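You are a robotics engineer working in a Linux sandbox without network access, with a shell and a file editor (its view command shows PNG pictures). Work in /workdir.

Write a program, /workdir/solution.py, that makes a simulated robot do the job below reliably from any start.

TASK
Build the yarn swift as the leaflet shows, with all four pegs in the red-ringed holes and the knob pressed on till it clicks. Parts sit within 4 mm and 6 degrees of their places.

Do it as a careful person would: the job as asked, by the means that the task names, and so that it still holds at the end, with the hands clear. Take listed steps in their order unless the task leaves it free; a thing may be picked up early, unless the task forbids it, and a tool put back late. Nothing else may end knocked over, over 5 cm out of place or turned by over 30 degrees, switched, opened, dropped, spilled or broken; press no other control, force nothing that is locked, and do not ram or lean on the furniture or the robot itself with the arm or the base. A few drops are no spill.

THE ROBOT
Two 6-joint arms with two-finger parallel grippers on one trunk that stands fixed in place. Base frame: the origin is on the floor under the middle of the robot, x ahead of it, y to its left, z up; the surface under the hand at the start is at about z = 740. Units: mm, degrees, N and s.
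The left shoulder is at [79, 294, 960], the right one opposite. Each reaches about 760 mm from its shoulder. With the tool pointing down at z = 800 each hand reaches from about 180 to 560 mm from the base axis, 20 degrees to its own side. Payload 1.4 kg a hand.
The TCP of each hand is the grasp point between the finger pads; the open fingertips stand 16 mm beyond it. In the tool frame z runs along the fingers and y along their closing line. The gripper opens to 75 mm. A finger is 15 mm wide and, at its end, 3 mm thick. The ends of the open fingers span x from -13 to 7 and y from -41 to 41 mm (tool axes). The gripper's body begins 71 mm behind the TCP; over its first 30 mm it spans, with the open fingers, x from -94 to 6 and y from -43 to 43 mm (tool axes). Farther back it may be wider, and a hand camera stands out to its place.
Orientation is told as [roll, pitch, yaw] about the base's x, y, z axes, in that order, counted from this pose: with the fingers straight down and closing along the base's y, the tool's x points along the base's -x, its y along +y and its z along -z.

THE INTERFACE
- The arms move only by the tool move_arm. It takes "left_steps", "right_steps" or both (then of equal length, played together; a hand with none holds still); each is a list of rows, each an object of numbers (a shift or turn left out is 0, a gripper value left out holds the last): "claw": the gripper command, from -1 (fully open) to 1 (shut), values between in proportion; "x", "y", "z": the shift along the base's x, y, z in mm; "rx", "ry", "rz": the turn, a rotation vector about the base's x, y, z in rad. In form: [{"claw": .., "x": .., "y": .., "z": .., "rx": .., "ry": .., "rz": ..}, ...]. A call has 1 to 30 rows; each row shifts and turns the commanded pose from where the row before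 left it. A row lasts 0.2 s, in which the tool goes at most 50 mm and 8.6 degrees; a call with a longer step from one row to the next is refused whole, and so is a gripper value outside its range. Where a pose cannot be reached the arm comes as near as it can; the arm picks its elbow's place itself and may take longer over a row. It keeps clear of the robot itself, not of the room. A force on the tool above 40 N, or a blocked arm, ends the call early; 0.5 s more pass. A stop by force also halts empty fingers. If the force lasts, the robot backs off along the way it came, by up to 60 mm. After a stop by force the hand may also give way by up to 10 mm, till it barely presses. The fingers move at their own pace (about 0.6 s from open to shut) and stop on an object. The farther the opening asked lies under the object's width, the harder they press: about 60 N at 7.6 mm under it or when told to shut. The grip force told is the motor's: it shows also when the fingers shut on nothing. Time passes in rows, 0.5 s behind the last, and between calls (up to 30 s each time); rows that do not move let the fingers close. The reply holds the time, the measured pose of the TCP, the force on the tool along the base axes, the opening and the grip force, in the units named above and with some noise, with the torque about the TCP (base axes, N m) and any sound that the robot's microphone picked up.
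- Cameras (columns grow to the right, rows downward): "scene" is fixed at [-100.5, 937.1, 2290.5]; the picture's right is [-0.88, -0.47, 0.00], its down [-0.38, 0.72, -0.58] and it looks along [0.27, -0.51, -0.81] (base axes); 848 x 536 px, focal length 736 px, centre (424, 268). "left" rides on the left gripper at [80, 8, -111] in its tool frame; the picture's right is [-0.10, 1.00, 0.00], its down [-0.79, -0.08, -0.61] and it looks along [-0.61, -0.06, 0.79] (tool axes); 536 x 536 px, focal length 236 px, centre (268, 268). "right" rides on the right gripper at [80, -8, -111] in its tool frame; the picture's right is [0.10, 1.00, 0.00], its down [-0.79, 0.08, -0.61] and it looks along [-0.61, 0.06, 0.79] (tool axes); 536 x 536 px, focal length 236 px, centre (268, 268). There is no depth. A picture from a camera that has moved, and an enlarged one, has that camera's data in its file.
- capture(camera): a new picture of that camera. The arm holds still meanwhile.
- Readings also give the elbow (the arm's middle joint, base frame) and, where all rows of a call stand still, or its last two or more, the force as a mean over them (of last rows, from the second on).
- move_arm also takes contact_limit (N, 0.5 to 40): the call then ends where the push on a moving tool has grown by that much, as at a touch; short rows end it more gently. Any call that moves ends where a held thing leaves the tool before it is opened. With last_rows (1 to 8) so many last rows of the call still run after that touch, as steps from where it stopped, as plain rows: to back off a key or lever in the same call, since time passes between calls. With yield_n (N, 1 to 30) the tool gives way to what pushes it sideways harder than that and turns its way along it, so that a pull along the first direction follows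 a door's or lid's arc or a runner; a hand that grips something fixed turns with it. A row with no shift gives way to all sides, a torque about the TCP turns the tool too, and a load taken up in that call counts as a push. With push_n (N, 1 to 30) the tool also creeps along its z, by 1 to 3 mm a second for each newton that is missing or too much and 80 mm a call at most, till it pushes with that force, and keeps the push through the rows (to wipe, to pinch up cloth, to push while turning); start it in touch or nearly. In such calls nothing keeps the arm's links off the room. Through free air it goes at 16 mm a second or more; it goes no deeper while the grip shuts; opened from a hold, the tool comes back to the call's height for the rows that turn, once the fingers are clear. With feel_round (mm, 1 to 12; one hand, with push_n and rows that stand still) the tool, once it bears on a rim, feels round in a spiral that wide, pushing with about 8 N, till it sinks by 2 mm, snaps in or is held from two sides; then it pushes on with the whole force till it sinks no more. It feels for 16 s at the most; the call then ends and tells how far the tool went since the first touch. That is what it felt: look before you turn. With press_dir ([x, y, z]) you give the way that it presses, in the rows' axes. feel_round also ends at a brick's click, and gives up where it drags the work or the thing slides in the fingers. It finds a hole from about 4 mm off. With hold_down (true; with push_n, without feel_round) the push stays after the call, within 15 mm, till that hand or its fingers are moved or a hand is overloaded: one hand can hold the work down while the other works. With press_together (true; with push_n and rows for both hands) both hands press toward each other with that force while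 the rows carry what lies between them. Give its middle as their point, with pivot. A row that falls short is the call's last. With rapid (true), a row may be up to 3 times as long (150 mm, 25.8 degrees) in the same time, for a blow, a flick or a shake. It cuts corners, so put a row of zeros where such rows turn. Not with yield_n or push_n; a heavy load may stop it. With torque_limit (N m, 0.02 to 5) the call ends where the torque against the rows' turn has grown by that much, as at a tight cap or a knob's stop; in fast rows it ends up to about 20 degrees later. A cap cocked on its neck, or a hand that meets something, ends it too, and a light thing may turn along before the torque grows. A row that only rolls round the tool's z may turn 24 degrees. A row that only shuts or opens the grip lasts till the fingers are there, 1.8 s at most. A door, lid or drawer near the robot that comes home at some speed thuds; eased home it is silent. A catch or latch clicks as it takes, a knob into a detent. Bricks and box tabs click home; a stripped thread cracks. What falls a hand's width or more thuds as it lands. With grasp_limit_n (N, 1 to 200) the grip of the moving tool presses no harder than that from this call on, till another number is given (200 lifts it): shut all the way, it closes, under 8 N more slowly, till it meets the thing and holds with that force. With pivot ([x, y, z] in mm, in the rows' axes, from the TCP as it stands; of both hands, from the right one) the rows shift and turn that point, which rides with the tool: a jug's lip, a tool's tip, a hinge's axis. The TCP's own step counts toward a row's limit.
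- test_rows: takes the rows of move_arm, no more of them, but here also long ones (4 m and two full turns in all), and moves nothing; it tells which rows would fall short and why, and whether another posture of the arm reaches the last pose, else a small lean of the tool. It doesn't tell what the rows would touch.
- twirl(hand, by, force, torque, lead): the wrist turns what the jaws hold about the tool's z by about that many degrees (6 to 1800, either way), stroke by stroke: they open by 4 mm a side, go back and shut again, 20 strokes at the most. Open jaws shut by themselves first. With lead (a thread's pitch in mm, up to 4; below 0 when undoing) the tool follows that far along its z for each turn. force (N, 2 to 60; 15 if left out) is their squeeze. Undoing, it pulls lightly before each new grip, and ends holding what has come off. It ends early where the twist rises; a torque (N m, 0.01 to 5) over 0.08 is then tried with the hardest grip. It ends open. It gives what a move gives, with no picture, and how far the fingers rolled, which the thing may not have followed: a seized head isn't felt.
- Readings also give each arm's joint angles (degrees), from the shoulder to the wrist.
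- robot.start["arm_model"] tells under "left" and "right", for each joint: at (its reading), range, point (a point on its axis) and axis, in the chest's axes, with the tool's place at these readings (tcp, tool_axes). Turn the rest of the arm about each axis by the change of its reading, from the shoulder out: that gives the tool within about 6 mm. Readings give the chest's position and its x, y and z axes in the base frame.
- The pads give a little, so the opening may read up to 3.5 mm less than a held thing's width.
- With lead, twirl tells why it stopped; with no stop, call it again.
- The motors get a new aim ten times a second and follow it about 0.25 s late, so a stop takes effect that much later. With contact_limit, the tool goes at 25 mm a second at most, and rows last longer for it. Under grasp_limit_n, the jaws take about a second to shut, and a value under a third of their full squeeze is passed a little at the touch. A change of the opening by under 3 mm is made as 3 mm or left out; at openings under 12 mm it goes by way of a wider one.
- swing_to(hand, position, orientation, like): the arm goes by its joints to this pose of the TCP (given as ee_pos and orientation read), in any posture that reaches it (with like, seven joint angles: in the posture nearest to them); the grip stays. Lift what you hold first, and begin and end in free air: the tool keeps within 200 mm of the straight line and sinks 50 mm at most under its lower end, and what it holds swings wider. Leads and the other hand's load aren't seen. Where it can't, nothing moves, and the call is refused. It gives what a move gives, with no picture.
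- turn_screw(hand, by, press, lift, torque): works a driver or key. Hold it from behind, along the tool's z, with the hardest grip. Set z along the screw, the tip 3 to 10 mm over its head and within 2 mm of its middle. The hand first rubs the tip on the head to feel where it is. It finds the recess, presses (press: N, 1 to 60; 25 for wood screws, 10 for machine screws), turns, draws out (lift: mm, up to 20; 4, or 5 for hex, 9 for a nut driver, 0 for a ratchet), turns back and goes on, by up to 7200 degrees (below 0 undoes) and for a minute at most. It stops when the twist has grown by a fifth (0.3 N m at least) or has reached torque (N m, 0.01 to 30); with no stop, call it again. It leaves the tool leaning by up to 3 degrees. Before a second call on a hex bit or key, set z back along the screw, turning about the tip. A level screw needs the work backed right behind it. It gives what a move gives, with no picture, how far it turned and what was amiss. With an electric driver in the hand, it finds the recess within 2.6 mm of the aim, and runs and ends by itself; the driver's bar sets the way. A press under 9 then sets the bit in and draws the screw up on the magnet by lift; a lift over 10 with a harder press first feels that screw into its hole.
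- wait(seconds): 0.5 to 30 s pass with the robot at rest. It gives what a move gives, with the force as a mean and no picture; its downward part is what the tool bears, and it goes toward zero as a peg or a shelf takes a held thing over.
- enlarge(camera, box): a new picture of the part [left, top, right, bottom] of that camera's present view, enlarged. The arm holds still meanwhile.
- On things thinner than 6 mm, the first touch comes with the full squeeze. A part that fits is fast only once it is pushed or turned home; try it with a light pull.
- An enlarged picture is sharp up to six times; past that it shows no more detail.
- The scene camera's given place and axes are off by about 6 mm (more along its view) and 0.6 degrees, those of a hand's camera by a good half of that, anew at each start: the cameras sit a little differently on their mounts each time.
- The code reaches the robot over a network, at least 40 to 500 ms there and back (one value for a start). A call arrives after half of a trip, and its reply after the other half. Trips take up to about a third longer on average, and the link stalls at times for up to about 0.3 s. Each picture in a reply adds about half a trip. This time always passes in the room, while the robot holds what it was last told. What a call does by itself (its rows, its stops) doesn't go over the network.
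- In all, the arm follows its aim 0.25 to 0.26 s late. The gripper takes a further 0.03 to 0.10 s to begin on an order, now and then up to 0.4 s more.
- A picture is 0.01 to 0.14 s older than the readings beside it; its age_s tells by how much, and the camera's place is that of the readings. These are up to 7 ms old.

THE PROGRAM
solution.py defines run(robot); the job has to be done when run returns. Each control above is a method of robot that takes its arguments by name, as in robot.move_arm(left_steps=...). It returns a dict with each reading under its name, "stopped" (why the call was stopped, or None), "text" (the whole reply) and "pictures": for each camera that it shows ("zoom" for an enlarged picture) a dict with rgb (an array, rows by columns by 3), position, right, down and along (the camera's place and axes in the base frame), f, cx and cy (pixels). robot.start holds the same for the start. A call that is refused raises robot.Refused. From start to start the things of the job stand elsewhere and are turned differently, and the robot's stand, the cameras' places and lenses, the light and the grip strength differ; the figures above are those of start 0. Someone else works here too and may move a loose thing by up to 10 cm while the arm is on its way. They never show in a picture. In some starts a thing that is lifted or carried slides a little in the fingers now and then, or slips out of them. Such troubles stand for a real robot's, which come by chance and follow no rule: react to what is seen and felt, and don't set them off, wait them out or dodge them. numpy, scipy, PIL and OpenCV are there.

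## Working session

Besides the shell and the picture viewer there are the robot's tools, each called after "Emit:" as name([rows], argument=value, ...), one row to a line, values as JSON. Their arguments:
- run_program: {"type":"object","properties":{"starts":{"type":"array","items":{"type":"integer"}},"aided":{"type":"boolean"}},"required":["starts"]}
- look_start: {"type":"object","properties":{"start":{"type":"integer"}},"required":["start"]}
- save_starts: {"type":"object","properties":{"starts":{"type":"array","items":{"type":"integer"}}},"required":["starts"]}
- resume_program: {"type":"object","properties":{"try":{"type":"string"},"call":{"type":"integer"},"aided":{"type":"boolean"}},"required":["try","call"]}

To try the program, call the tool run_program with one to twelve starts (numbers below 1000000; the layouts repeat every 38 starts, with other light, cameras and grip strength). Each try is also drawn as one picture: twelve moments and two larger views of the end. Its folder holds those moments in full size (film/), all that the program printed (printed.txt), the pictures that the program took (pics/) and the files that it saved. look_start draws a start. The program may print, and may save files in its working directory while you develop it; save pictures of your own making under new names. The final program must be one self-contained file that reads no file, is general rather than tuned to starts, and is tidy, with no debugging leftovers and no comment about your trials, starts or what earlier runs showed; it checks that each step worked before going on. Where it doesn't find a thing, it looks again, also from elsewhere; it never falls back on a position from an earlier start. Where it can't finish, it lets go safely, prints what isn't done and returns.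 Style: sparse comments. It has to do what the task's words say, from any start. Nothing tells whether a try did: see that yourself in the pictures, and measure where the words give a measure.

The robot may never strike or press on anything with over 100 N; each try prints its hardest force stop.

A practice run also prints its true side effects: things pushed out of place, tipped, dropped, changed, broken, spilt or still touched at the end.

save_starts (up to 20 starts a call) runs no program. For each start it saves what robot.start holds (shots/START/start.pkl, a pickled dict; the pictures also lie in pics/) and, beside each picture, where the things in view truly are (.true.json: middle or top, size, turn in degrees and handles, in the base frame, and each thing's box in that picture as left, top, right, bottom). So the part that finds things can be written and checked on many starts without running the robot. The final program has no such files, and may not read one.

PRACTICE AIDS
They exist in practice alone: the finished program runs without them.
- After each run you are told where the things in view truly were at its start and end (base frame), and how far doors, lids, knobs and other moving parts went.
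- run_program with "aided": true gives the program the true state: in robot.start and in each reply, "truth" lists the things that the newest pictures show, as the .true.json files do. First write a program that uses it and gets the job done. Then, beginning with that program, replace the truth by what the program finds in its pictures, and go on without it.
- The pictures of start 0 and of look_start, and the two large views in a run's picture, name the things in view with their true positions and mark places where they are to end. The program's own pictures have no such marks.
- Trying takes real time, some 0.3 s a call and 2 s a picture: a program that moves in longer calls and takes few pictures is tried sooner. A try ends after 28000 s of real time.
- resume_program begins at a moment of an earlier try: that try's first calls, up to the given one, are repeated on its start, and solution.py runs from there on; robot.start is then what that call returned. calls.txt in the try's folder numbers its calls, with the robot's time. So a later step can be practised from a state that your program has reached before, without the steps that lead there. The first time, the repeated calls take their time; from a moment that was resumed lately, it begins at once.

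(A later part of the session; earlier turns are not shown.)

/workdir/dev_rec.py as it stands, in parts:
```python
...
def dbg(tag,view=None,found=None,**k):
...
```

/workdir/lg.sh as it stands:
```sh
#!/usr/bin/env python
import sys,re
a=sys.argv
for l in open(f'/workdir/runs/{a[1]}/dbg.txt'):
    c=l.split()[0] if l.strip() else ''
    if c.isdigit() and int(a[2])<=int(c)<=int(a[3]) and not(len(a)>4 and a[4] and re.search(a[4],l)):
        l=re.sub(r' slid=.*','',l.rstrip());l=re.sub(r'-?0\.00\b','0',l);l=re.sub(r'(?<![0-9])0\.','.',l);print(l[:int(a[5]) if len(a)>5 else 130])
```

Emit:
run_program(starts=[1,2,3,4,5,6,7,8,10,11,12,14], aided=true)

```text
start 1: the program ran to its end; ended at 1233 s after 698 calls; force stops 0; side effects: sw peg2 is still touched; picture: runs/013_start1/film.png
truly, at the start (base frame, mm): lower swift foot middle [533.0, 19.0, 758.0], turned -112.0 degrees; upper swift foot middle [382.0, 385.0, 758.0], turned -86.0 degrees; swift spindle middle [451.0, -280.0, 795.0], turned -90.0 degrees; swift riser middle [379.0, 173.0, 761.0], turned -113.0 degrees; bearing ring middle [248.0, 249.0, 750.0], turned 99.0 degrees; lower swift arm middle [301.0, 268.0, 755.0], turned -90.0 degrees; upper swift arm middle [287.0, -297.0, 755.0], turned 80.0 degrees; swift peg middle [451.0, -180.0, 805.0], turned -90.0 degrees; swift peg middle [451.0, -230.0, 805.0], turned -90.0 degrees; swift peg middle [451.0, -330.0, 805.0], turned -90.0 degrees; swift peg middle [451.0, -380.0, 805.0], turned -90.0 degrees; swift knob middle [487.0, 188.0, 757.0], turned 97.0 degrees; peg block middle [451.0, -280.0, 756.0], turned -90.0 degrees; blue project board middle [431.0, 30.0, 743.0], turned -90.0 degrees
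truly, at the end (base frame, mm): lower swift foot middle [386.0, -27.0, 758.0], turned -82.0 degrees; upper swift foot middle [386.0, -27.0, 758.0], turned 8.0 degrees; swift spindle middle [385.0, -26.0, 795.0], turned -44.0 degrees; swift riser middle [385.0, -26.0, 785.0], turned -140.0 degrees; bearing ring middle [385.0, -26.0, 804.0], turned 112.0 degrees; lower swift arm middle [385.0, -25.0, 817.0], turned -31.0 degrees; upper swift arm middle [385.0, -25.0, 817.0], turned 59.0 degrees; swift peg middle [465.0, 107.0, 865.0], turned -46.0 degrees; swift peg middle [518.0, -104.0, 865.0], turned -31.0 degrees; swift peg middle [252.0, 52.0, 904.0], turned -91.0 degrees; swift peg middle [452.0, -379.0, 805.0], turned -92.0 degrees; blue project board middle [431.0, 30.0, 743.0], turned -90.0 degrees; peg block middle [455.0, -280.0, 756.0], turned -92.0 degrees
^^^^^^
  File "solution.py", line 1541, in fit_in
    else: raise Failed(f'the {name} does not go in')
          ^^^^^^^^^^^^^^^^^^^^^^^^^^^^^^^^^^^^^^^^^^
<run_path>.Failed: the peg 3 does not go in

done 9 699

start 2: the program ran to its end; ended at 482 s after 263 calls; force stops 0; side effects: none; picture: runs/013_start2/film.png
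truly, at the start (base frame, mm): lower swift foot middle [430.0, -147.0, 758.0], turned -167.0 degrees; upper swift foot middle [491.0, 58.0, 758.0], turned 89.0 degrees; swift spindle middle [398.0, -351.0, 795.0], turned -90.0 degrees; swift riser middle [477.0, 259.0, 761.0], turned 90.0 degrees; bearing ring middle [481.0, 402.0, 750.0], turned -178.0 degrees; lower swift arm middle [249.0, 197.0, 755.0], turned -90.0 degrees; upper swift arm middle [249.0, -279.0, 755.0], turned -90.0 degrees; swift peg middle [399.0, -251.0, 805.0], turned -90.0 degrees; swift peg middle [399.0, -301.0, 805.0], turned -90.0 degrees; swift peg middle [398.0, -401.0, 805.0], turned -90.0 degrees; swift peg middle [398.0, -451.0, 805.0], turned -90.0 degrees; swift knob middle [341.0, -65.0, 757.0], turned -141.0 degrees; peg block middle [398.0, -351.0, 756.0], turned -90.0 degrees; blue project board middle [379.0, -41.0, 743.0], turned -90.0 degrees
truly, at the end (base frame, mm): lower swift foot middle [432.0, 16.0, 758.0], turned -109.0 degrees; upper swift foot middle [432.0, 16.0, 758.0], turned 160.0 degrees; swift spindle middle [385.0, -14.0, 790.0], turned -56.0 degrees; swift riser middle [470.0, 257.0, 761.0], turned 88.0 degrees; lower swift arm middle [248.0, 198.0, 755.0], turned -91.0 degrees; upper swift arm middle [249.0, -279.0, 755.0], turned -90.0 degrees; swift peg middle [399.0, -251.0, 805.0], turned -90.0 degrees; swift peg middle [399.0, -301.0, 805.0], turned -90.0 degrees; swift peg middle [399.0, -401.0, 805.0], turned -90.0 degrees; swift peg middle [399.0, -451.0, 805.0], turned -90.0 degrees; swift knob middle [346.0, 300.0, 757.0], turned -60.0 degrees; peg block middle [399.0, -351.0, 756.0], turned -90.0 degrees; swift leaflet middle [709.0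, 51.0, 873.0], turned -86.0 degrees; blue project board middle [379.0, -41.0, 743.0], turned -90.0 degrees
on.py", line 1170, in take
    self.update_loose(name, views[-2:])
    ~~~~~~~~~~~~~~~~~^^^^^^^^^^^^^^^^^^
  File "solution.py", line 1126, in update_loose
    raise Lost(name)
<run_path>.Lost: riser

done 3 264

start 3: the program ran to its end; ended at 714 s after 458 calls; force stops 0; side effects: sw spindle is still touched; picture: runs/013_start3/film.png
truly, at the start (base frame, mm): lower swift foot middle [519.0, -4.0, 758.0], turned 91.0 degrees; upper swift foot middle [565.0, 296.0, 758.0], turned -177.0 degrees; swift spindle middle [501.0, -280.0, 795.0], turned -90.0 degrees; swift riser middle [611.0, 434.0, 761.0], turned 167.0 degrees; bearing ring middle [512.0, 352.0, 750.0], turned -179.0 degrees; lower swift arm middle [329.0, 257.0, 755.0], turned -88.0 degrees; upper swift arm middle [351.0, -208.0, 755.0], turned -90.0 degrees; swift peg middle [501.0, -180.0, 805.0], turned -90.0 degrees; swift peg middle [501.0, -230.0, 805.0], turned -90.0 degrees; swift peg middle [501.0, -330.0, 805.0], turned -90.0 degrees; swift peg middle [501.0, -380.0, 805.0], turned -90.0 degrees; swift knob middle [574.0, 495.0, 757.0], turned -128.0 degrees; blue project board middle [481.0, 30.0, 743.0], turned -90.0 degrees; peg block middle [501.0, -280.0, 756.0], turned -90.0 degrees
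truly, at the end (base frame, mm): lower swift foot middle [395.0, -41.0, 758.0], turned 10.0 degrees; upper swift foot middle [394.0, -41.0, 758.0], turned 100.0 degrees; swift spindle middle [405.0, -55.0, 836.0], turned -54.0 degrees; swift riser middle [611.0, 434.0, 761.0], turned 167.0 degrees; bearing ring middle [512.0, 352.0, 750.0], turned -179.0 degrees; lower swift arm middle [329.0, 257.0, 755.0], turned -88.0 degrees; upper swift arm middle [330.0, -409.0, 755.0], turned -105.0 degrees; swift peg middle [507.0, -180.0, 805.0], turned -92.0 degrees; swift peg middle [505.0, -230.0, 805.0], turned -92.0 degrees; swift peg middle [502.0, -330.0, 805.0], turned -92.0 degrees; swift knob middle [574.0, 495.0, 757.0], turned -128.0 degrees; blue project board middle [481.0, 30.0, 743.0], turned -90.0 degrees; peg block middle [504.0, -280.0, 756.0], turned -92.0 degrees; swift leaflet middle [814.0, 92.0, 873.0], turned -87.0 degrees
^^^^
  File "solution.py", line 1541, in fit_in
    else: raise Failed(f'the {name} does not go in')
          ^^^^^^^^^^^^^^^^^^^^^^^^^^^^^^^^^^^^^^^^^^
<run_path>.Failed: the spindle does not go in

done 2 459

start 4: the program ran to its end; ended at 54 s after 22 calls; force stops 0; side effects: none; picture: runs/013_start4/film.png
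truly, at the start (base frame, mm): lower swift foot middle [569.0, -6.0, 758.0], turned -46.0 degrees; upper swift foot middle [424.0, 321.0, 758.0], turned -90.0 degrees; swift spindle middle [503.0, -298.0, 795.0], turned -90.0 degrees; swift riser middle [589.0, 392.0, 761.0], turned 77.0 degrees; bearing ring middle [601.0, 236.0, 750.0], turned -38.0 degrees; lower swift arm middle [349.0, 249.0, 755.0], turned -90.0 degrees; upper swift arm middle [378.0, -341.0, 755.0], turned 107.0 degrees; swift peg middle [502.0, -198.0, 805.0], turned -90.0 degrees; swift peg middle [503.0, -248.0, 805.0], turned -90.0 degrees; swift peg middle [503.0, -348.0, 805.0], turned -90.0 degrees; swift peg middle [504.0, -398.0, 805.0], turned -90.0 degrees; swift knob middle [520.0, 310.0, 757.0], turned -93.0 degrees; blue project board middle [481.0, 11.0, 743.0], turned -90.0 degrees; peg block middle [503.0, -298.0, 756.0], turned -90.0 degrees
truly, at the end (base frame, mm): lower swift foot middle [553.0, -91.0, 758.0], turned -51.0 degrees; upper swift foot middle [424.0, 321.0, 758.0], turned -90.0 degrees; swift spindle middle [503.0, -298.0, 795.0], turned -90.0 degrees; swift riser middle [589.0, 392.0, 761.0], turned 77.0 degrees; bearing ring middle [601.0, 236.0, 750.0], turned -38.0 degrees; lower swift arm middle [349.0, 249.0, 755.0], turned -90.0 degrees; upper swift arm middle [378.0, -341.0, 755.0], turned 107.0 degrees; swift peg middle [502.0, -198.0, 805.0], turned -90.0 degrees; swift peg middle [503.0, -248.0, 805.0], turned -90.0 degrees; swift peg middle [503.0, -348.0, 805.0], turned -90.0 degrees; swift peg middle [504.0, -398.0, 805.0], turned -90.0 degrees; swift knob middle [520.0, 310.0, 757.0], turned -93.0 degrees; blue project board middle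 [481.0, 11.0, 743.0], turned -90.0 degrees; swift leaflet middle [817.0, 94.0, 873.0], turned -91.0 degrees; peg block middle [503.0, -298.0, 756.0], turned -90.0 degrees
olution.py", line 1163, in take
    self.update_loose(name, views)
    ~~~~~~~~~~~~~~~~~^^^^^^^^^^^^^
  File "solution.py", line 1126, in update_loose
    raise Lost(name)
<run_path>.Lost: lower foot

done 0 23

start 5: the program ran to its end; ended at 938 s after 600 calls; force stops 0; side effects: sw knob is still touched; picture: runs/013_start5/film.png
truly, at the start (base frame, mm): lower swift foot middle [471.0, -70.0, 758.0], turned -90.0 degrees; upper swift foot middle [551.0, 364.0, 758.0], turned 86.0 degrees; swift spindle middle [451.0, -380.0, 795.0], turned -90.0 degrees; swift riser middle [542.0, 1.0, 761.0], turned -174.0 degrees; bearing ring middle [527.0, 202.0, 750.0], turned -36.0 degrees; lower swift arm middle [301.0, 168.0, 755.0], turned -90.0 degrees; upper swift arm middle [358.0, -215.0, 755.0], turned 87.0 degrees; swift peg middle [451.0, -280.0, 805.0], turned -90.0 degrees; swift peg middle [451.0, -330.0, 805.0], turned -90.0 degrees; swift peg middle [451.0, -430.0, 805.0], turned -90.0 degrees; swift peg middle [451.0, -480.0, 805.0], turned -90.0 degrees; swift knob middle [358.0, 304.0, 757.0], turned 76.0 degrees; peg block middle [451.0, -380.0, 756.0], turned -90.0 degrees; blue project board middle [431.0, -70.0, 743.0], turned -90.0 degrees
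truly, at the end (base frame, mm): lower swift foot middle [380.0, -89.0, 758.0], turned 175.0 degrees; upper swift foot middle [381.0, -89.0, 758.0], turned 85.0 degrees; swift spindle middle [381.0, -89.0, 794.0], turned -40.0 degrees; swift riser middle [381.0, -88.0, 785.0], turned 171.0 degrees; lower swift arm middle [381.0, -89.0, 817.0], turned -143.0 degrees; upper swift arm middle [381.0, -89.0, 817.0], turned -53.0 degrees; swift peg middle [504.0, 5.0, 865.0], turned -38.0 degrees; swift peg middle [288.0, 35.0, 865.0], turned -68.0 degrees; swift peg middle [474.0, -213.0, 865.0], turned -53.0 degrees; swift knob middle [380.0, -88.0, 840.0], turned 40.0 degrees; blue project board middle [431.0, -70.0, 743.0], turned -90.0 degrees; peg block middle [450.0, -380.0, 756.0], turned -90.0 degrees; swift leaflet middle [762.0, -47.0, 873.0], turned -96.0 degrees
stance(v,(np.ndarray,list)): return '['+' '.join('%.2f'%x for x in np.ravel(v))+']'
                                                            ~~~~~~^~
TypeError: must be real number, not numpy.str_

done 11 601

start 6: the program ran to its end; ended at 1104 s after 660 calls; force stops 0; side effects: none; picture: runs/013_start6/film.png
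truly, at the start (base frame, mm): lower swift foot middle [537.0, 183.0, 758.0], turned 110.0 degrees; upper swift foot middle [362.0, 549.0, 758.0], turned 89.0 degrees; swift spindle middle [455.0, -164.0, 795.0], turned -90.0 degrees; swift riser middle [547.0, 507.0, 761.0], turned 79.0 degrees; bearing ring middle [501.0, 383.0, 750.0], turned 46.0 degrees; lower swift arm middle [300.0, 383.0, 755.0], turned -90.0 degrees; upper swift arm middle [317.0, -192.0, 755.0], turned -102.0 degrees; swift peg middle [454.0, -64.0, 805.0], turned -90.0 degrees; swift peg middle [454.0, -114.0, 805.0], turned -90.0 degrees; swift peg middle [455.0, -214.0, 805.0], turned -90.0 degrees; swift peg middle [456.0, -264.0, 805.0], turned -90.0 degrees; swift knob middle [358.0, 103.0, 757.0], turned 17.0 degrees; blue project board middle [432.0, 146.0, 743.0], turned -90.0 degrees; peg block middle [455.0, -164.0, 756.0], turned -90.0 degrees; swift leaflet middle [759.0, 134.0, 873.0], turned -83.0 degrees
truly, at the end (base frame, mm): lower swift foot middle [408.0, 76.0, 758.0], turned 105.0 degrees; upper swift foot middle [408.0, 76.0, 758.0], turned 14.0 degrees; swift spindle middle [407.0, 76.0, 795.0], turned -42.0 degrees; swift riser middle [408.0, 76.0, 785.0], turned -37.0 degrees; bearing ring middle [408.0, 76.0, 804.0], turned -35.0 degrees; lower swift arm middle [407.0, 75.0, 817.0], turned 144.0 degrees; upper swift arm middle [407.0, 75.0, 817.0], turned -126.0 degrees; swift peg middle [499.0, 200.0, 865.0], turned -127.0 degrees; swift peg middle [532.0, -16.0, 865.0], turned -50.0 degrees; swift peg middle [281.0, 165.0, 865.0], turned -23.0 degrees; swift peg middle [314.0, -50.0, 864.0], turned -52.0 degrees; swift knob middle [407.0, 75.0, 841.0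], turned 28.0 degrees
done 12 661

start 7: the program ran to its end; ended at 714 s after 472 calls; force stops 0; side effects: sw high is still touched; picture: runs/013_start7/film.png
truly, at the start (base frame, mm): lower swift foot middle [322.0, -169.0, 758.0], turned -100.0 degrees; upper swift foot middle [443.0, 253.0, 758.0], turned -96.0 degrees; swift spindle middle [501.0, -330.0, 795.0], turned -90.0 degrees; swift riser middle [584.0, 369.0, 761.0], turned 116.0 degrees; bearing ring middle [548.0, 116.0, 750.0], turned 149.0 degrees; lower swift arm middle [351.0, 218.0, 755.0], turned -90.0 degrees; upper swift arm middle [421.0, -177.0, 755.0], turned -86.0 degrees; swift peg middle [501.0, -230.0, 805.0], turned -90.0 degrees; swift peg middle [501.0, -280.0, 805.0], turned -90.0 degrees; swift peg middle [501.0, -380.0, 805.0], turned -90.0 degrees; swift peg middle [501.0, -430.0, 805.0], turned -90.0 degrees; swift knob middle [410.0, 77.0, 757.0], turned 0.0 degrees; peg block middle [501.0, -330.0, 756.0], turned -90.0 degrees; blue project board middle [481.0, -20.0, 743.0], turned -90.0 degrees
truly, at the end (base frame, mm): lower swift foot middle [471.0, -31.0, 758.0], turned -79.0 degrees; upper swift foot middle [471.0, -31.0, 758.0], turned 10.0 degrees; swift spindle middle [448.0, -117.0, 765.0], turned 42.0 degrees; swift riser middle [446.0, -113.0, 766.0], turned -145.0 degrees; bearing ring middle [395.0, -83.0, 750.0], turned -18.0 degrees; lower swift arm middle [438.0, -74.0, 787.0], turned -31.0 degrees; upper swift arm middle [447.0, -70.0, 882.0], turned -123.0 degrees; swift peg middle [501.0, -230.0, 805.0], turned -90.0 degrees; swift peg middle [501.0, -280.0, 805.0], turned -90.0 degrees; swift peg middle [501.0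, -380.0, 805.0], turned -90.0 degrees; swift peg middle [501.0, -430.0, 805.0], turned -90.0 degrees; swift knob middle [411.0, 85.0, 757.0], turned 11.0 degrees; blue project board middle [481.0, -20.0, 743.0], turned -90.0 degrees; peg block middle [501.0, -330.0, 756.0], turned -90.0 degrees; swift leaflet middle [827.0, 2.0, 873.0], turned -101.0 degrees
88, in update_support
    self.update_arms('lower arm', views)
    ~~~~~~~~~~~~~~~~^^^^^^^^^^^^^^^^^^^^
  File "solution.py", line 1258, in update_arms
    raise Lost(name)
<run_path>.Lost: lower arm

done 6 473

start 8: the program ran to its end; ended at 116 s after 60 calls; force stops 0; side effects: none; picture: runs/013_start8/film.png
truly, at the start (base frame, mm): lower swift foot middle [521.0, 174.0, 758.0], turned -91.0 degrees; upper swift foot middle [498.0, 425.0, 758.0], turned -165.0 degrees; swift spindle middle [451.0, -180.0, 795.0], turned -90.0 degrees; swift riser middle [520.0, 533.0, 761.0], turned -37.0 degrees; bearing ring middle [413.0, 199.0, 750.0], turned -172.0 degrees; lower swift arm middle [301.0, 368.0, 755.0], turned -90.0 degrees; upper swift arm middle [344.0, -177.0, 755.0], turned 102.0 degrees; swift peg middle [451.0, -80.0, 805.0], turned -90.0 degrees; swift peg middle [451.0, -130.0, 805.0], turned -90.0 degrees; swift peg middle [451.0, -230.0, 805.0], turned -90.0 degrees; swift peg middle [451.0, -280.0, 805.0], turned -90.0 degrees; swift knob middle [440.0, 582.0, 757.0], turned -44.0 degrees; blue project board middle [431.0, 130.0, 743.0], turned -90.0 degrees; peg block middle [451.0, -180.0, 756.0], turned -90.0 degrees
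truly, at the end (base frame, mm): lower swift foot middle [399.0, 84.0, 758.0], turned -90.0 degrees; upper swift foot middle [474.0, 371.0, 758.0], turned -166.0 degrees; swift spindle middle [451.0, -180.0, 795.0], turned -90.0 degrees; swift riser middle [520.0, 533.0, 761.0], turned -37.0 degrees; bearing ring middle [419.0, 491.0, 750.0], turned -120.0 degrees; lower swift arm middle [301.0, 368.0, 755.0], turned -90.0 degrees; upper swift arm middle [344.0, -177.0, 755.0], turned 102.0 degrees; swift peg middle [451.0, -80.0, 805.0], turned -90.0 degrees; swift peg middle [451.0, -130.0, 805.0], turned -90.0 degrees; swift peg middle [451.0, -230.0, 805.0], turned -90.0 degrees; swift peg middle [451.0, -280.0, 805.0], turned -90.0 degrees; swift knob middle [440.0, 582.0, 757.0], turned -44.0 degrees; swift leaflet middle [741.0, 233.0, 873.0], turned -89.0 degrees; blue project board middle [431.0, 130.0, 743.0], turned -90.0 degrees; peg block middle [451.0, -180.0, 756.0], turned -90.0 degrees
olution.py", line 1163, in take
    self.update_loose(name, views)
    ~~~~~~~~~~~~~~~~~^^^^^^^^^^^^^
  File "solution.py", line 1126, in update_loose
    raise Lost(name)
<run_path>.Lost: upper foot

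done 1 61

start 10: the program ran to its end; ended at 626 s after 403 calls; force stops 0; side effects: sw foot is still touched; picture: runs/013_start10/film.png
truly, at the start (base frame, mm): lower swift foot middle [339.0, 12.0, 758.0], turned 80.0 degrees; upper swift foot middle [326.0, 290.0, 758.0], turned -90.0 degrees; swift spindle middle [401.0, -330.0, 795.0], turned -90.0 degrees; swift riser middle [497.0, 402.0, 761.0], turned 57.0 degrees; bearing ring middle [535.0, 46.0, 750.0], turned 129.0 degrees; lower swift arm middle [251.0, 218.0, 755.0], turned -90.0 degrees; upper swift arm middle [251.0, -258.0, 755.0], turned -90.0 degrees; swift peg middle [401.0, -230.0, 805.0], turned -90.0 degrees; swift peg middle [401.0, -280.0, 805.0], turned -90.0 degrees; swift peg middle [401.0, -380.0, 805.0], turned -90.0 degrees; swift peg middle [401.0, -430.0, 805.0], turned -90.0 degrees; swift knob middle [478.0, 215.0, 757.0], turned -108.0 degrees; peg block middle [401.0, -330.0, 756.0], turned -90.0 degrees; blue project board middle [381.0, -20.0, 743.0], turned -90.0 degrees
truly, at the end (base frame, mm): lower swift foot middle [408.0, -56.0, 758.0], turned 81.0 degrees; upper swift foot middle [392.0, -46.0, 804.0], turned -9.0 degrees; swift spindle middle [401.0, -330.0, 795.0], turned -90.0 degrees; swift riser middle [497.0, 402.0, 761.0], turned 57.0 degrees; bearing ring middle [535.0, 46.0, 750.0], turned 129.0 degrees; lower swift arm middle [251.0, 218.0, 755.0], turned -90.0 degrees; upper swift arm middle [251.0, -258.0, 755.0], turned -90.0 degrees; swift peg middle [401.0, -230.0, 805.0], turned -90.0 degrees; swift peg middle [401.0, -280.0, 805.0], turned -90.0 degrees; swift peg middle [401.0, -380.0, 805.0], turned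 -90.0 degrees; swift peg middle [401.0, -430.0, 805.0], turned -90.0 degrees; swift knob middle [478.0, 215.0, 757.0], turned -108.0 degrees; blue project board middle [381.0, -20.0, 743.0], turned -90.0 degrees; swift leaflet middle [712.0, -3.0, 873.0], turned -92.0 degrees; peg block middle [401.0, -330.0, 756.0], turned -90.0 degrees
^
  File "solution.py", line 1541, in fit_in
    else: raise Failed(f'the {name} does not go in')
          ^^^^^^^^^^^^^^^^^^^^^^^^^^^^^^^^^^^^^^^^^^
<run_path>.Failed: the upper foot does not go in

done 1 404

start 11: the program ran to its end; ended at 594 s after 365 calls; force stops 0; side effects: none; picture: runs/013_start11/film.png
truly, at the start (base frame, mm): lower swift foot middle [352.0, 103.0, 758.0], turned -74.0 degrees; upper swift foot middle [361.0, 378.0, 758.0], turned -83.0 degrees; swift spindle middle [401.0, -330.0, 795.0], turned -90.0 degrees; swift riser middle [473.0, 342.0, 761.0], turned 131.0 degrees; bearing ring middle [448.0, 458.0, 750.0], turned 94.0 degrees; lower swift arm middle [251.0, 218.0, 755.0], turned -90.0 degrees; upper swift arm middle [282.0, -363.0, 755.0], turned 101.0 degrees; swift peg middle [401.0, -230.0, 805.0], turned -90.0 degrees; swift peg middle [401.0, -280.0, 805.0], turned -90.0 degrees; swift peg middle [401.0, -380.0, 805.0], turned -90.0 degrees; swift peg middle [401.0, -430.0, 805.0], turned -90.0 degrees; swift knob middle [476.0, 63.0, 757.0], turned 168.0 degrees; blue project board middle [381.0, -20.0, 743.0], turned -90.0 degrees; peg block middle [401.0, -330.0, 756.0], turned -90.0 degrees
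truly, at the end (base frame, mm): lower swift foot middle [373.0, -44.0, 758.0], turned -81.0 degrees; upper swift foot middle [373.0, -44.0, 758.0], turned 9.0 degrees; swift spindle middle [372.0, -44.0, 794.0], turned -47.0 degrees; swift riser middle [372.0, -44.0, 785.0], turned 145.0 degrees; bearing ring middle [450.0, 462.0, 750.0], turned 94.0 degrees; lower swift arm middle [251.0, 218.0, 755.0], turned -90.0 degrees; upper swift arm middle [282.0, -363.0, 755.0], turned 101.0 degrees; swift peg middle [401.0, -230.0, 805.0], turned -90.0 degrees; swift peg middle [401.0, -280.0, 805.0], turned -90.0 degrees; swift peg middle [401.0, -380.0, 805.0], turned -90.0 degrees; swift peg middle [401.0, -430.0, 805.0], turned -90.0 degrees; swift knob middle [448.0, 261.0, 757.0], turned -150.0 degrees; peg block middle [401.0, -330.0, 756.0], turned -90.0 degrees
ion.py", line 1170, in take
    self.update_loose(name, views[-2:])
    ~~~~~~~~~~~~~~~~~^^^^^^^^^^^^^^^^^^
  File "solution.py", line 1126, in update_loose
    raise Lost(name)
<run_path>.Lost: ring

done 4 366

start 12: the program ran to its end; ended at 771 s after 396 calls; force stops 0; side effects: sw foot is still touched; picture: runs/013_start12/film.png
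truly, at the start (base frame, mm): lower swift foot middle [477.0, 8.0, 758.0], turned 8.0 degrees; upper swift foot middle [376.0, 340.0, 758.0], turned -90.0 degrees; swift spindle middle [451.0, -280.0, 795.0], turned -90.0 degrees; swift riser middle [503.0, 308.0, 761.0], turned -40.0 degrees; bearing ring middle [536.0, 150.0, 750.0], turned 77.0 degrees; lower swift arm middle [255.0, 334.0, 755.0], turned 87.0 degrees; upper swift arm middle [325.0, -272.0, 755.0], turned -103.0 degrees; swift peg middle [451.0, -180.0, 805.0], turned -90.0 degrees; swift peg middle [451.0, -230.0, 805.0], turned -90.0 degrees; swift peg middle [451.0, -330.0, 805.0], turned -90.0 degrees; swift peg middle [451.0, -380.0, 805.0], turned -90.0 degrees; swift knob middle [485.0, 486.0, 757.0], turned -110.0 degrees; blue project board middle [431.0, 30.0, 743.0], turned -90.0 degrees; peg block middle [451.0, -280.0, 756.0], turned -90.0 degrees
truly, at the end (base frame, mm): lower swift foot middle [390.0, -1.0, 758.0], turned -75.0 degrees; upper swift foot middle [410.0, -4.0, 800.0], turned -164.0 degrees; swift spindle middle [451.0, -280.0, 795.0], turned -90.0 degrees; swift riser middle [503.0, 308.0, 761.0], turned -40.0 degrees; bearing ring middle [536.0, 150.0, 750.0], turned 77.0 degrees; lower swift arm middle [255.0, 334.0, 755.0], turned 87.0 degrees; upper swift arm middle [321.0, -272.0, 755.0], turned -101.0 degrees; swift peg middle [451.0, -180.0, 805.0], turned -90.0 degrees; swift peg middle [451.0, -230.0, 805.0], turned -90.0 degrees; swift peg middle [451.0, -330.0, 805.0], turned -90.0 degrees; swift peg middle [451.0, -380.0, 805.0], turned -90.0 degrees; swift knob middle [485.0, 486.0, 757.0], turned -110.0 degrees; blue project board middle [431.0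, 30.0, 743.0], turned -90.0 degrees; peg block middle [451.0, -280.0, 756.0], turned -90.0 degrees; swift leaflet middle [752.0, -57.0, 873.0], turned -87.0 degrees
^
  File "solution.py", line 1541, in fit_in
    else: raise Failed(f'the {name} does not go in')
          ^^^^^^^^^^^^^^^^^^^^^^^^^^^^^^^^^^^^^^^^^^
<run_path>.Failed: the upper foot does not go in

done 1 397

start 14: the program ran to its end; ended at 664 s after 363 calls; force stops 0; side effects: sw foot is still touched; picture: runs/013_start14/film.png
truly, at the start (base frame, mm): lower swift foot middle [580.0, 49.0, 758.0], turned 77.0 degrees; upper swift foot middle [426.0, 340.0, 758.0], turned -90.0 degrees; swift spindle middle [501.0, -280.0, 795.0], turned -90.0 degrees; swift riser middle [507.0, 283.0, 761.0], turned -64.0 degrees; bearing ring middle [633.0, 272.0, 750.0], turned 77.0 degrees; lower swift arm middle [351.0, 268.0, 755.0], turned -90.0 degrees; upper swift arm middle [338.0, -259.0, 755.0], turned 85.0 degrees; swift peg middle [501.0, -180.0, 805.0], turned -90.0 degrees; swift peg middle [501.0, -230.0, 805.0], turned -90.0 degrees; swift peg middle [501.0, -330.0, 805.0], turned -90.0 degrees; swift peg middle [501.0, -380.0, 805.0], turned -90.0 degrees; swift knob middle [475.0, -6.0, 757.0], turned 103.0 degrees; blue project board middle [481.0, 30.0, 743.0], turned -90.0 degrees; peg block middle [501.0, -280.0, 756.0], turned -90.0 degrees
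truly, at the end (base frame, mm): lower swift foot middle [438.0, -21.0, 758.0], turned 88.0 degrees; upper swift foot middle [422.0, -5.0, 816.0], turned 1.0 degrees; swift spindle middle [501.0, -280.0, 795.0], turned -90.0 degrees; swift riser middle [507.0, 283.0, 761.0], turned -64.0 degrees; bearing ring middle [633.0, 272.0, 750.0], turned 77.0 degrees; lower swift arm middle [351.0, 268.0, 755.0], turned -90.0 degrees; upper swift arm middle [338.0, -265.0, 755.0], turned 85.0 degrees; swift peg middle [501.0, -180.0, 805.0], turned -90.0 degrees; swift peg middle [501.0, -230.0, 805.0], turned -90.0 degrees; swift peg middle [501.0, -330.0, 805.0], turned -90.0 degrees; swift peg middle [501.0, -380.0, 805.0], turned -90.0 degrees; swift knob middle [407.0, -331.0, 757.0], turned 136.0 degrees; blue project board middle [481.0, 30.0, 743.0], turned -90.0 degrees; peg block middle [501.0, -280.0, 756.0], turned -90.0 degrees; swift leaflet middle [823.0, -31.0, 873.0], turned -90.0 degrees
^
  File "solution.py", line 1541, in fit_in
    else: raise Failed(f'the {name} does not go in')
          ^^^^^^^^^^^^^^^^^^^^^^^^^^^^^^^^^^^^^^^^^^
<run_path>.Failed: the upper foot does not go in

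done 1 364
```

```bash
cd /workdir && cat > tr.py <<'E'
import sys,re
for d in sys.argv[2:]:
    out=[]
    for l in open(f'runs/{d}/dbg.txt'):
        if 'TRIAL' in l:
            m=re.match(r'(\d+) TRIAL (.*) trim=(\S+) dip=(\S+)',l);on=re.search(sys.argv[1],m[2]);
            if on: out.append(f'\n{m[1]} {m[2][:9]} t{m[3][1:3]} d{m[4][:1]}:')
        elif not out or not on: continue
        elif ' rub ' in l: out.append('r')
        elif ' feel ' in l: out.append('F')
        elif 'RESULT' in l: out.append('OK' if 'True' in l else 'FAIL')
        elif 'DEPTH' in l:
            v=[float(x) for x in re.search(r'miss=\[(.*)\]',l)[1].split()];out.append(('(%.1f,%.1f|%.0f)'%tuple(v[:3])).replace('0.','.'))
    print('==',d,' '.join(out))
E
python tr.py foot 013_start{1,2,3,5,6,7} | cut -c1-190
```

```text
== 013_start1 
50 upper foo t.5 d2: (-.7,.5|23) r (-.6,.3|23) r (6.0,-2.4|20) (4.2,-1.4|12) (4.4,-1.5|11) r (-.2,-1.7|13) r (.7,-1.5|12) r (.1,13.1|4) (.4,3.2|0) OK 
82 upper foo t.5 d0: (-.8,2.5|12) (-.7,2.3|12) r (.4,-1.3|10) r (-.5,3.2|4) (-.5,1.0|0) OK 
102 upper foo t d2: (-4.3,3.0|24) r (-2.8,2.4|23) r (7.5,-2.4|21) r (-6.8,2.8|18) (-6.7,3.1|13) (-6.7,3.0|13) r (2.6,-28.5|12) r (-.6,3.6|11) FAIL 
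124 upper foo t.5 df: (-.5,3.2|15) (-.5,3.4|12) F (-.3,4.0|13) FAIL 
149 upper foo t d0: (-1.2,2.1|24) r (-1.2,2.0|24) r (-1.1,1.8|24) r (-.9,1.4|24) r (11.7,-16.3|16) (11.0,-15.0|14) (11.0,-14.7|14) r (9.6,-3.0|13) FAIL 
171 upper foo t.5 d2: (-1.9,.3|12) (-1.6,-.1|12) r (-.8,-.3|11) r (.1,-.4|5) (.3,-.2|-0) OK 
194 upper foo t d2: (-2.2,2.6|24) r (-2.0,2.0|24) r (-1.6,1.5|24) r (11.5,-9.6|17) (11.3,-9.6|14) (11.1,-9.7|13) r (-2.3,-12.5|13) r (-4.7,-2.5|12) FAIL 
214 upper foo t.5 d2: (.1,.3|24) r (-.1,-.1|24) r (.2,-.0|24) r (-8.8,2.2|14) (-8.6,2.1|13) r (-4.7,-11.7|12) r (-1.8,.4|12) FAIL 
232 upper foo t.5 d2: (-1.3,-.2|14) (-1.1,-.4|12) r (-.9,-.5|11) r (-.8,-.4|11) r (2.4,-.1|5) (.2,.3|-0) OK
== 013_start2 
75 upper foo t.5 d2: (-1.6,.7|13) (-.3,-1.1|12) r (-.4,-1.5|11) r (-.3,-1.4|11) r (-.3,-1.4|11) r (-.9,.1|5) (-.2,-.2|1) OK 
102 upper foo t.5 d0: (-2.3,.6|15) (-.1,-1.1|12) r (-.1,-1.0|12) r (-.1,-1.0|11) r (-.1,-1.0|12) r (-.3,-1.0|12) r (-.4,-.9|12) FAIL 
120 upper foo t d2: (1.0,-.1|21) (1.6,-.6|12) (2.4,-1.0|11) r (.0,-.1|10) r (.2,.0|6) (.1,-.5|0) OK 
138 upper foo t.5 df: (-.6,-.0|16) (-.1,-.9|12) F (-.7,-1.8|11) FAIL 
152 upper foo t d0: (-2.5,3.0|24) r (.1,-1.0|21) (-1.6,.8|12) (-1.7,.6|12) r (.1,-.2|4) (-.6,-.5|0) OK 
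170 upper foo t.5 d2: (-3.6,1.4|15) (-3.2,1.0|12) (-2.5,.7|12) r (.6,.8|3) (-.5,-.4|0) OK 
186 upper foo t d2: (-2.6,2.2|24) r (2.9,-1.3|24) r (-7.1,-.5|14) (-2.2,-1.7|13) r (-1.1,.0|13) r (1.3,7.5|12) r (-3.6,-19.4|4) (-2.8,-13.2|0) OK
== 013_start3 
65 upper foo t.5 d2: (-1.1,.3|16) (-.9,.2|12) (-.8,-.0|11) r (-.9,-.7|11) r (3.6,1.2|4) (-.1,.4|-0) OK 
84 upper foo t.5 d0: (-1.9,.1|12) (-1.4,-.1|12) r (-1.2,-.1|12) r (-.9,-.1|12) r (-.5,-.1|12) r (-.7,3.4|1) OK 
104 upper foo t d2: (-1.3,1.1|23) r (3.2,.0|21) r (2.3,-3.9|24) r (-2.3,7.4|15) (-.5,3.5|12) (-.5,3.4|12) r (-12.1,-.5|10) r (13.6,3.1|7) (13.7,2.9|2) (7.5,2.1|0) OK 
130 upper foo t.5 df: (.8,-.6|24) (.8,-.6|24) F (.8,-.6|23) FAIL 
148 upper foo t d0: (-5.7,3.2|24) r (1.4,-3.0|22) r (3.0,-2.1|23) r (2.6,-1.9|23) r (-14.7,1.1|20) (-1.2,5.4|11) (-2.6,6.4|10) r (-.4,-2.2|12) FAIL 
170 upper foo t.5 d2: (.1,5.8|14) (-9.8,17.1|4) (-9.6,18.5|4) r (-6.6,14.2|9) r (-1.1,5.2|12) r (-1.8,6.1|10) r (-2.1,15.2|6) (-2.7,15.9|6) r (-2.9,15.5|6) FAIL 
249 upper foo t d2: (-12.0,12.0|17) (-11.2,11.9|10) (-1.5,12.3|11) r (-11.0,12.5|11) r (-9.5,9.7|12) r (-1.0,9.8|12) r (-3.5,14.4|11) r (-4.6,14.6|11) FAIL 
271 upper foo t.5 d2: (2.6,.5|15) (2.4,.3|13) (2.3,.5|11) r (2.0,.6|10) r (1.3,.7|9) r (-12.2,12.6|-1) OK
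== 013_start5 
68 upper foo t.5 d2: (-1.0,.4|13) (-.8,.5|12) r (.1,-.0|2) (-.4,.0|0) OK 
89 upper foo t.5 d0: (.8,-.3|24) r (.7,-.2|24) r (-1.7,6.5|15) (-8.2,5.8|13) r (8.6,-.3|14) r (8.5,12.7|13) r (15.9,-17.5|14) FAIL 
113 upper foo t d2: (-.1,1.1|16) (-.8,1.1|12) (-.4,.8|12) r (-.2,-2.6|12) r (-.8,.6|8) (-.1,-.0|1) OK 
131 upper foo t.5 df: (-1.4,2.5|13) (.3,1.1|12) F (.6,-.3|0) OK 
150 upper foo t d0: (-1.0,-3.1|23) r (-1.1,1.2|24) r (1.5,-1.8|25) r (-8.6,1.4|15) (-5.7,.3|12) (-5.5,.4|12) r (-4.2,.9|12) r (26.3,-1.9|13) FAIL 
172 upper foo t.5 d2: (-.3,.8|24) r (2.3,-1.2|14) (4.2,-1.8|11) (5.4,-2.7|10) r (2.5,-1.4|13) r (1.7,-1.2|12) r (-.4,.7|5) (-.4,-.0|0) OK 
197 upper foo t d2: (-.5,2.4|14) (.3,1.3|12) r (.9,-.2|12) r (-.3,.8|2) (-.2,.0|0) OK
== 013_start6 
62 upper foo t.5 d2: (2.0,.2|18) (2.0,.1|12) (1.9,.0|12) r (-.3,-.2|10) r (.1,.4|4) (-.4,-.5|1) OK 
80 upper foo t.5 d0: (-1.1,-.1|14) (-.8,-.4|12) r (-.5,-.6|12) r (-.5,-.5|12) r (-.5,-.5|12) r (-.8,.0|12) r (-.7,.1|12) FAIL 
113 upper foo t d2: (-.2,2.4|24) r (-.8,.7|23) r (1.4,-2.4|15) (7.6,1.2|13) r (-6.2,-.6|12) r (3.3,-14.7|1) OK 
131 upper foo t.5 df: (.1,.7|22) (.1,.8|12) F (-.1,.0|13) FAIL 
149 upper foo t d0: (-.6,3.6|14) (-.6,2.8|12) (-.7,2.8|12) r (-.8,2.8|12) r (-1.1,2.7|12) r (-1.9,5.2|12) r (-2.6,8.4|12) r (-1.3,4.1|13) FAIL 
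171 upper foo t.5 d2: (.2,.7|17) (-.1,.8|12) (-.2,.7|12) r (-.2,1.0|11) r (.1,.8|4) (-.5,.6|0) OK 
195 upper foo t d2: (-1.5,3.2|24) r (-1.4,2.6|25) r (-1.0,1.8|25) r (-1.2,1.4|25) r (-1.0,.8|25) r (-.8,.4|25) FAIL 
213 upper foo t.5 d2: (-.1,1.1|14) (-.7,1.6|12) r (-.2,1.5|11) r (.3,.1|11) r (-.6,-.1|7) (-.3,-.4|2) OK
== 013_start7 
62 upper foo t.5 d2: (.6,.3|24) r (-5.4,-.2|20) (-3.4,-.4|12) (-3.2,-.5|12) r (.4,-.4|10) r (-.3,.2|8) r (.2,-16.5|6) r (.5,6.0|1) OK 
93 upper foo t.5 d0: (.1,-.3|14) (.6,.6|12) r (.6,.5|12) r (.5,.8|12) r (.4,-8.4|12) r (-.9,-19.4|12) r (-.2,-.1|13) FAIL 
128 upper foo t d2: (1.1,-.6|22) (1.1,-.2|12) (1.1,-.2|12) r (1.4,-1.0|12) r (.6,-.7|13) r (2.5,.1|13) r (6.4,-18.3|13) r (9.1,.0|12) FAIL 
150 upper foo t.5 df: (1.3,-.6|19) (1.7,-.4|12) F (2.9,-.2|12) FAIL 
167 upper foo t d0: (-.2,1.3|16) (.1,1.0|12) (.2,1.0|12) r (.2,.8|12) r (.3,.6|12) r (.7,-7.9|1) OK 
185 upper foo t.5 d2: (1.1,-1.6|24) r (1.9,-1.6|24) r (1.8,-1.7|24) r (1.5,-1.7|24) r (1.4,-1.5|24) r (1.3,-1.4|24) FAIL 
219 upper foo t d2: (-.5,-.4|17) (.0,-.9|12) (.4,-1.3|12) r (.5,-1.9|11) r (.6,-1.7|11) r (-.4,12.0|0) OK
```

```bash
cd /workdir && ./lg.sh 013_start1 214 226 'trim' 140; echo; ./lg.sh 013_start7 62 76 'trim|held' 140; python tr.py 'spindle|riser|ring|arm' 013_start{1,2,3,5,6,7,11} | cut -c1-170
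```

```text
214 held upper foot v214 sup .82/342 moved=[.10 -.01 -.06 .02 .06 0] n=1
214 stand v214 sup .40/310 moved=[.65 -.14 .05 .01 0 .47]
216 held upper foot v216 sup .83/342 moved=[.03 0 -.03 .02 .02 0] n=1
216 stand v216 sup .38/314 moved=[.97 -.01 .10 0 0 .51]
216 hover error=[.23 -.60 -.02] height=2.17 tilt=.03
216 aligned error=[.23 -.60 -.02]
218 held upper foot v218 sup .83/341 moved=[-.01 0 -.03 .01 .01 -.01] n=1
218 stand v218 sup .39/316 moved=[1.17 -.14 .06 .02 0 .48]
218 DEPTH upper foot rim=24.00 miss=[.06 .30 23.66 .09 .15 .01]
218 rub way=[-.19 -.98] count=0 dip=2.50
220 held upper foot v220 sup .80/341 moved=[-.09 .03 -.12 -.07 .04 0] n=1
220 stand v220 sup .39/325 moved=[.70 .14 .10 0 0 .49]
220 DEPTH upper foot rim=24.00 miss=[-.09 -.11 24.27 -2.94 .76 -.52]
220 rub way=[.64 .77] count=1 dip=2.50
222 held upper foot v222 sup .83/342 moved=[.08 -.01 -.06 .02 .18 .03] n=1
222 stand v222 sup .40/313 moved=[1.81 -.28 .07 .02 0 .50]
222 DEPTH upper foot rim=24.00 miss=[.19 0 23.76 1.40 -.85 -.14]
222 rub way=[-1.00 .01] count=2 dip=2.50
224 held upper foot v224 sup .82/341 moved=[-.03 0 -.01 .01 -.04 -.02] n=1
224 stand v224 sup .42/329 moved=[.34 2.41 .07 .04 0 -.12]
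224 DEPTH upper foot rim=24.00 miss=[-8.78 2.17 14.00 .23 5.11 -.76]
226 held upper foot v226 sup .82/341 moved=[-.01 .01 0 0 -.03 -.01] n=1
226 stand v226 sup .39/329 moved=[1.91 2.33 .06 .01 0 -.12]
226 DEPTH upper foot rim=24.00 miss=[-8.62 2.06 12.70 -.22 2.43 -.80]
226 rub way=[.12 -.99] count=3 dip=2.50

62 stand v62 sup .84/164 moved=[.08 .15 -.02 -.01 .02 .01]
64 stand v64 sup .83/168 moved=[.02 -.04 -.04 -.01 .02 0]
64 hover error=[3.69 -1.58 .03] height=5.93 tilt=.45
65 hover error=[2.19 -3.23 -.16] height=1.79 tilt=.56
67 stand v67 sup .83/337 moved=[0 .01 -.05 -.01 .01 .02]
67 hover error=[1.21 .29 -.14] height=1.94 tilt=.38
75 stand v75 sup .83/342 moved=[0 .01 -.04 -.01 .01 .01]
75 hover error=[-.41 -.69 -.15] height=2.58 tilt=.20
75 aligned error=[-.41 -.69 -.15]
== 013_start1 
278 spindle t d2: (-3.0,-.8|20) r (1.1,.9|19) r (.3,-.0|10) (1.0,.2|3) (1.2,.5|2) r (1.1,.6|-0) OK 
296 spindle t d2: (-.1,2.1|20) r (-.1,1.9|19) r (.5,-.0|16) (1.0,.3|-0) OK 
322 riser t d2: (2.2,-.8|58) r (-3.8,1.2|51) (.2,.3|-0) OK 
334 riser t d0: (-1.3,-.5|49) (-.5,-.3|0) OK 
357 ring t d2: (-1.0,1.1|20) (-.8,1.0|0) OK 
367 ring t d0: (-4.4,-.7|29) r (4.1,-2.4|26) (-2.4,.6|1) OK 
379 ring t d2: (-3.1,-2.1|29) r (.8,.6|29) r (-2.1,-3.0|27) r (.3,3.9|17) (-.8,1.2|0) OK 
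407 lower arm t d2: (-.3,.5|15) (.0,.6|0) OK 
417 lower arm t d0: (.9,-.6|16) (-.0,.6|0) OK 
441 upper arm t d2: (-2.6,-2.2|18) r (-2.1,-2.1|17) r (-2.0,.1|16) r (4.5,-1.2|13) (1.4,-.5|12) r (-3.2,1.3|9) (-.8,.1|9) r (1.5,-1.0|3) (.0,-.6|-0) OK 
465 upper arm t.5 d0: (-.5,-.3|9) (-.4,-.3|9) r (-.3,-.3|9) r (-.3,-.2|9) r (-.1,.5|8) r (-.5,-.3|9) r (-.5,-.1|8) FAIL 
492 upper arm t.5 d2: (-.8,-.2|18) r (2.5,2.3|15) r (-4.6,-2.6|19) r (-1.9,-1.2|17) r (2.5,.9|13) (1.2,1.4|12) r (-1.3,-2.1|11) FAIL 
532 upper arm t.5 d2: (-1.4,-2.0|14) (-1.3,-2.0|12) r (-.5,-.6|11) r (1.4,1.4|10) r (-.4,-1.7|10) r (-.1,.4|3) (.3,-.8|1) OK
== 013_start2 
222 spindle t d2: (.9,-1.4|20) r (.4,.9|20) r (-1.2,-.6|20) r (9.5,7.7|21) r (-8.8,-7.2|15) (-13.8,-15.4|21) r (14.0,13.8|13) (.4,-.6|-2) OK 
244 spindle t d2: (-1.0,-1.5|15) (-.9,-1.4|-0) OK
== 013_start3 
368 spindle t d2: (-.7,-.7|20) r (-.1,-.2|20) r (-.1,.1|20) r (4.8,-6.0|20) r (4.1,-5.1|20) r (-6.2,7.9|20) FAIL 
386 spindle t d2: (-.1,-1.3|20) r (-.2,-.8|20) r (-.1,-.4|20) r (12.7,17.0|19) r (-14.5,-16.4|22) r (14.8,1.1|21) FAIL 
404 spindle t.5 d2: (.2,.4|19) r (.7,.2|20) r (-4.5,-4.6|19) r (4.6,3.5|19) r (-15.5,-11.2|19) r (33.1,23.7|20) FAIL 
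424 spindle t.5 d2: (3.0,2.3|19) r (-6.1,-4.8|19) r (1.3,.6|19) r (-13.1,-8.3|19) r (23.1,16.7|19) r (-15.4,-1.7|20) FAIL 
440 spindle t.5 d2: (-.4,.2|20) r (2.5,-1.6|20) r (.8,-.5|20) r (.0,-.4|20) r (-.9,2.6|20) r (-5.1,-19.7|20) FAIL
== 013_start5 
228 spindle t d2: (-1.4,1.0|20) r (.2,.0|14) (-.1,.2|0) OK 
239 spindle t d2: (.3,.4|14) (-.6,-.0|-0) OK 
264 riser t d2: (-2.1,-1.7|48) (.1,.2|-0) OK 
274 riser t d0: (3.7,2.5|61) r (-5.2,-3.6|52) (-.7,.0|-0) OK 
302 ring t d2: (3.7,-3.5|38) r (-4.8,1.7|26) (-3.7,3.2|2) OK 
314 ring t d0: (-3.1,1.9|16) (-4.6,3.0|2) (-4.4,2.9|2) r (1.1,-1.9|2) OK 
328 ring t d2: (-3.2,2.5|16) (-2.4,.7|0) OK 
356 lower arm t d2: (3.3,1.9|21) r (.1,.4|21) r (1.4,-.1|21) r (-3.4,3.1|21) r (4.2,-2.0|12) (.6,-1.9|0) OK 
374 lower arm t d0: (-.8,-1.6|11) (-.3,-.7|0) OK 
396 upper arm t d2: (.5,.2|10) (.5,-.1|9) r (.1,.6|10) r (.4,.5|8) r (.3,.5|8) r (.6,.8|9) r (-1.3,-.5|5) (-.1,-.5|0) OK 
418 upper arm t.5 d0: (-.8,-1.0|9) (-.8,-1.1|9) r (-.8,-1.0|9) r (-.6,-.7|9) r (2.4,1.8|8) r (1.7,2.0|9) r (-.0,.5|9) FAIL 
455 upper arm t.5 d2: (-.6,.3|9) (-.3,.3|9) r (-.4,-.5|1) OK
== 013_start6 
245 spindle t d2: (.4,-.0|13) (.4,.5|1) OK 
255 spindle t d2: (.4,-.0|14) (.6,.5|-1) OK 
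286 riser t d2: (-.1,-.1|51) (.5,-.6|-0) OK 
296 riser t d0: (.7,.2|51) (.2,.1|-0) OK 
321 ring t d2: (-3.8,2.8|15) (-1.2,1.3|0) OK 
331 ring t d0: (-1.1,.9|21) (-3.1,2.4|2) OK 
341 ring t d2: (.1,.5|21) (-1.8,1.2|1) OK 
363 lower arm t d2: (-5.0,3.1|23) r (4.7,-1.5|19) (2.0,-.1|16) (-.9,1.1|1) OK 
377 lower arm t d0: (.6,.2|13) (.3,.2|1) OK 
401 upper arm t d2: (-2.0,-1.1|17) r (2.3,2.1|18) r (2.5,2.7|21) r (-4.0,-4.4|20) r (3.7,4.5|19) r (-2.7,-4.5|13) (-.1,-1.2|11) FAIL 
421 upper arm t.5 d0: (.6,-.1|11) (.8,-.9|8) (.6,-.6|8) r (.5,.2|9) r (.0,-.4|9) r (.9,.1|9) r (.8,-.2|9) r (.7,-.1|9) FAIL 
463 upper arm t.5 d2: (.8,-.3|12) (.7,-.6|9) (.7,-.6|9) r (1.0,-.7|8) r (1.0,-.6|8) r (1.0,-.5|8) r (.0,-.4|4) (-.0,-.3|-0) OK
== 013_start7 
251 spindle t d2: (-3.1,-2.4|20) r (-2.9,-2.3|20) r (-2.7,-2.2|20) r (-2.4,-2.0|20) r (-2.0,-1.6|20) r (-1.5,-1.2|20) FAIL 
269 spindle t d2: (-4.7,-4.3|20) r (4.9,.8|20) r (-7.0,-3.5|21) r (18.1,1.2|20) r (-2.2,-13.4|20) r (2.1,11.7|20) FAIL 
287 spindle t.5 d2: (-.9,-1.1|20) r (7.7,-.1|20) r (1.3,-1.5|20) r (-9.6,5.2|20) r (14.3,-4.6|20) r (-24.9,-4.6|20) FAIL 
311 spindle t.5 d2: (-.4,-.1|20) r (7.8,1.1|20) r (-7.8,-7.5|21) r (19.6,12.9|20) r (-18.7,-13.3|20) r (19.4,12.3|10) (2.5,-.2|1) OK 
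353 riser t d2: (1.3,-2.5|46) (.7,-2.1|-1) OK 
363 riser t d0: (14.7,-15.3|63) r (2.0,-1.0|51) (1.6,-2.2|-0) OK 
387 ring t d2: (1.1,1.1|24) (-.2,-.7|3) (-1.0,-1.3|3) r (2.9,-.0|3) r (-4.6,.2|-1) OK 
403 ring t d0: (-1.5,-.7|21) (-.9,-1.2|-5) OK 
413 ring t d2: (1.1,-2.2|28) r (-6.8,1.7|13) (-.5,-2.6|-2) OK 
438 lower arm t d2: (-1.3,2.6|10) (-2.7,3.9|-8) OK 
448 lower arm t d0: (.3,1.1|12) (-.9,2.0|-4) OK
== 013_start11 
290 spindle t d2: (.2,-.1|13) (.1,.0|-0) OK 
300 spindle t d2: (-3.1,-2.7|20) r (1.0,1.2|19) r (-.1,-.2|8) (.3,-.1|-0) OK 
326 riser t d2: (1.6,-.2|59) r (-3.7,-.1|61) r (5.8,.5|55) (-.4,.6|-0) OK 
340 riser t d0: (1.3,-.8|58) r (-4.1,4.1|52) (-.6,.2|-0) OK
```

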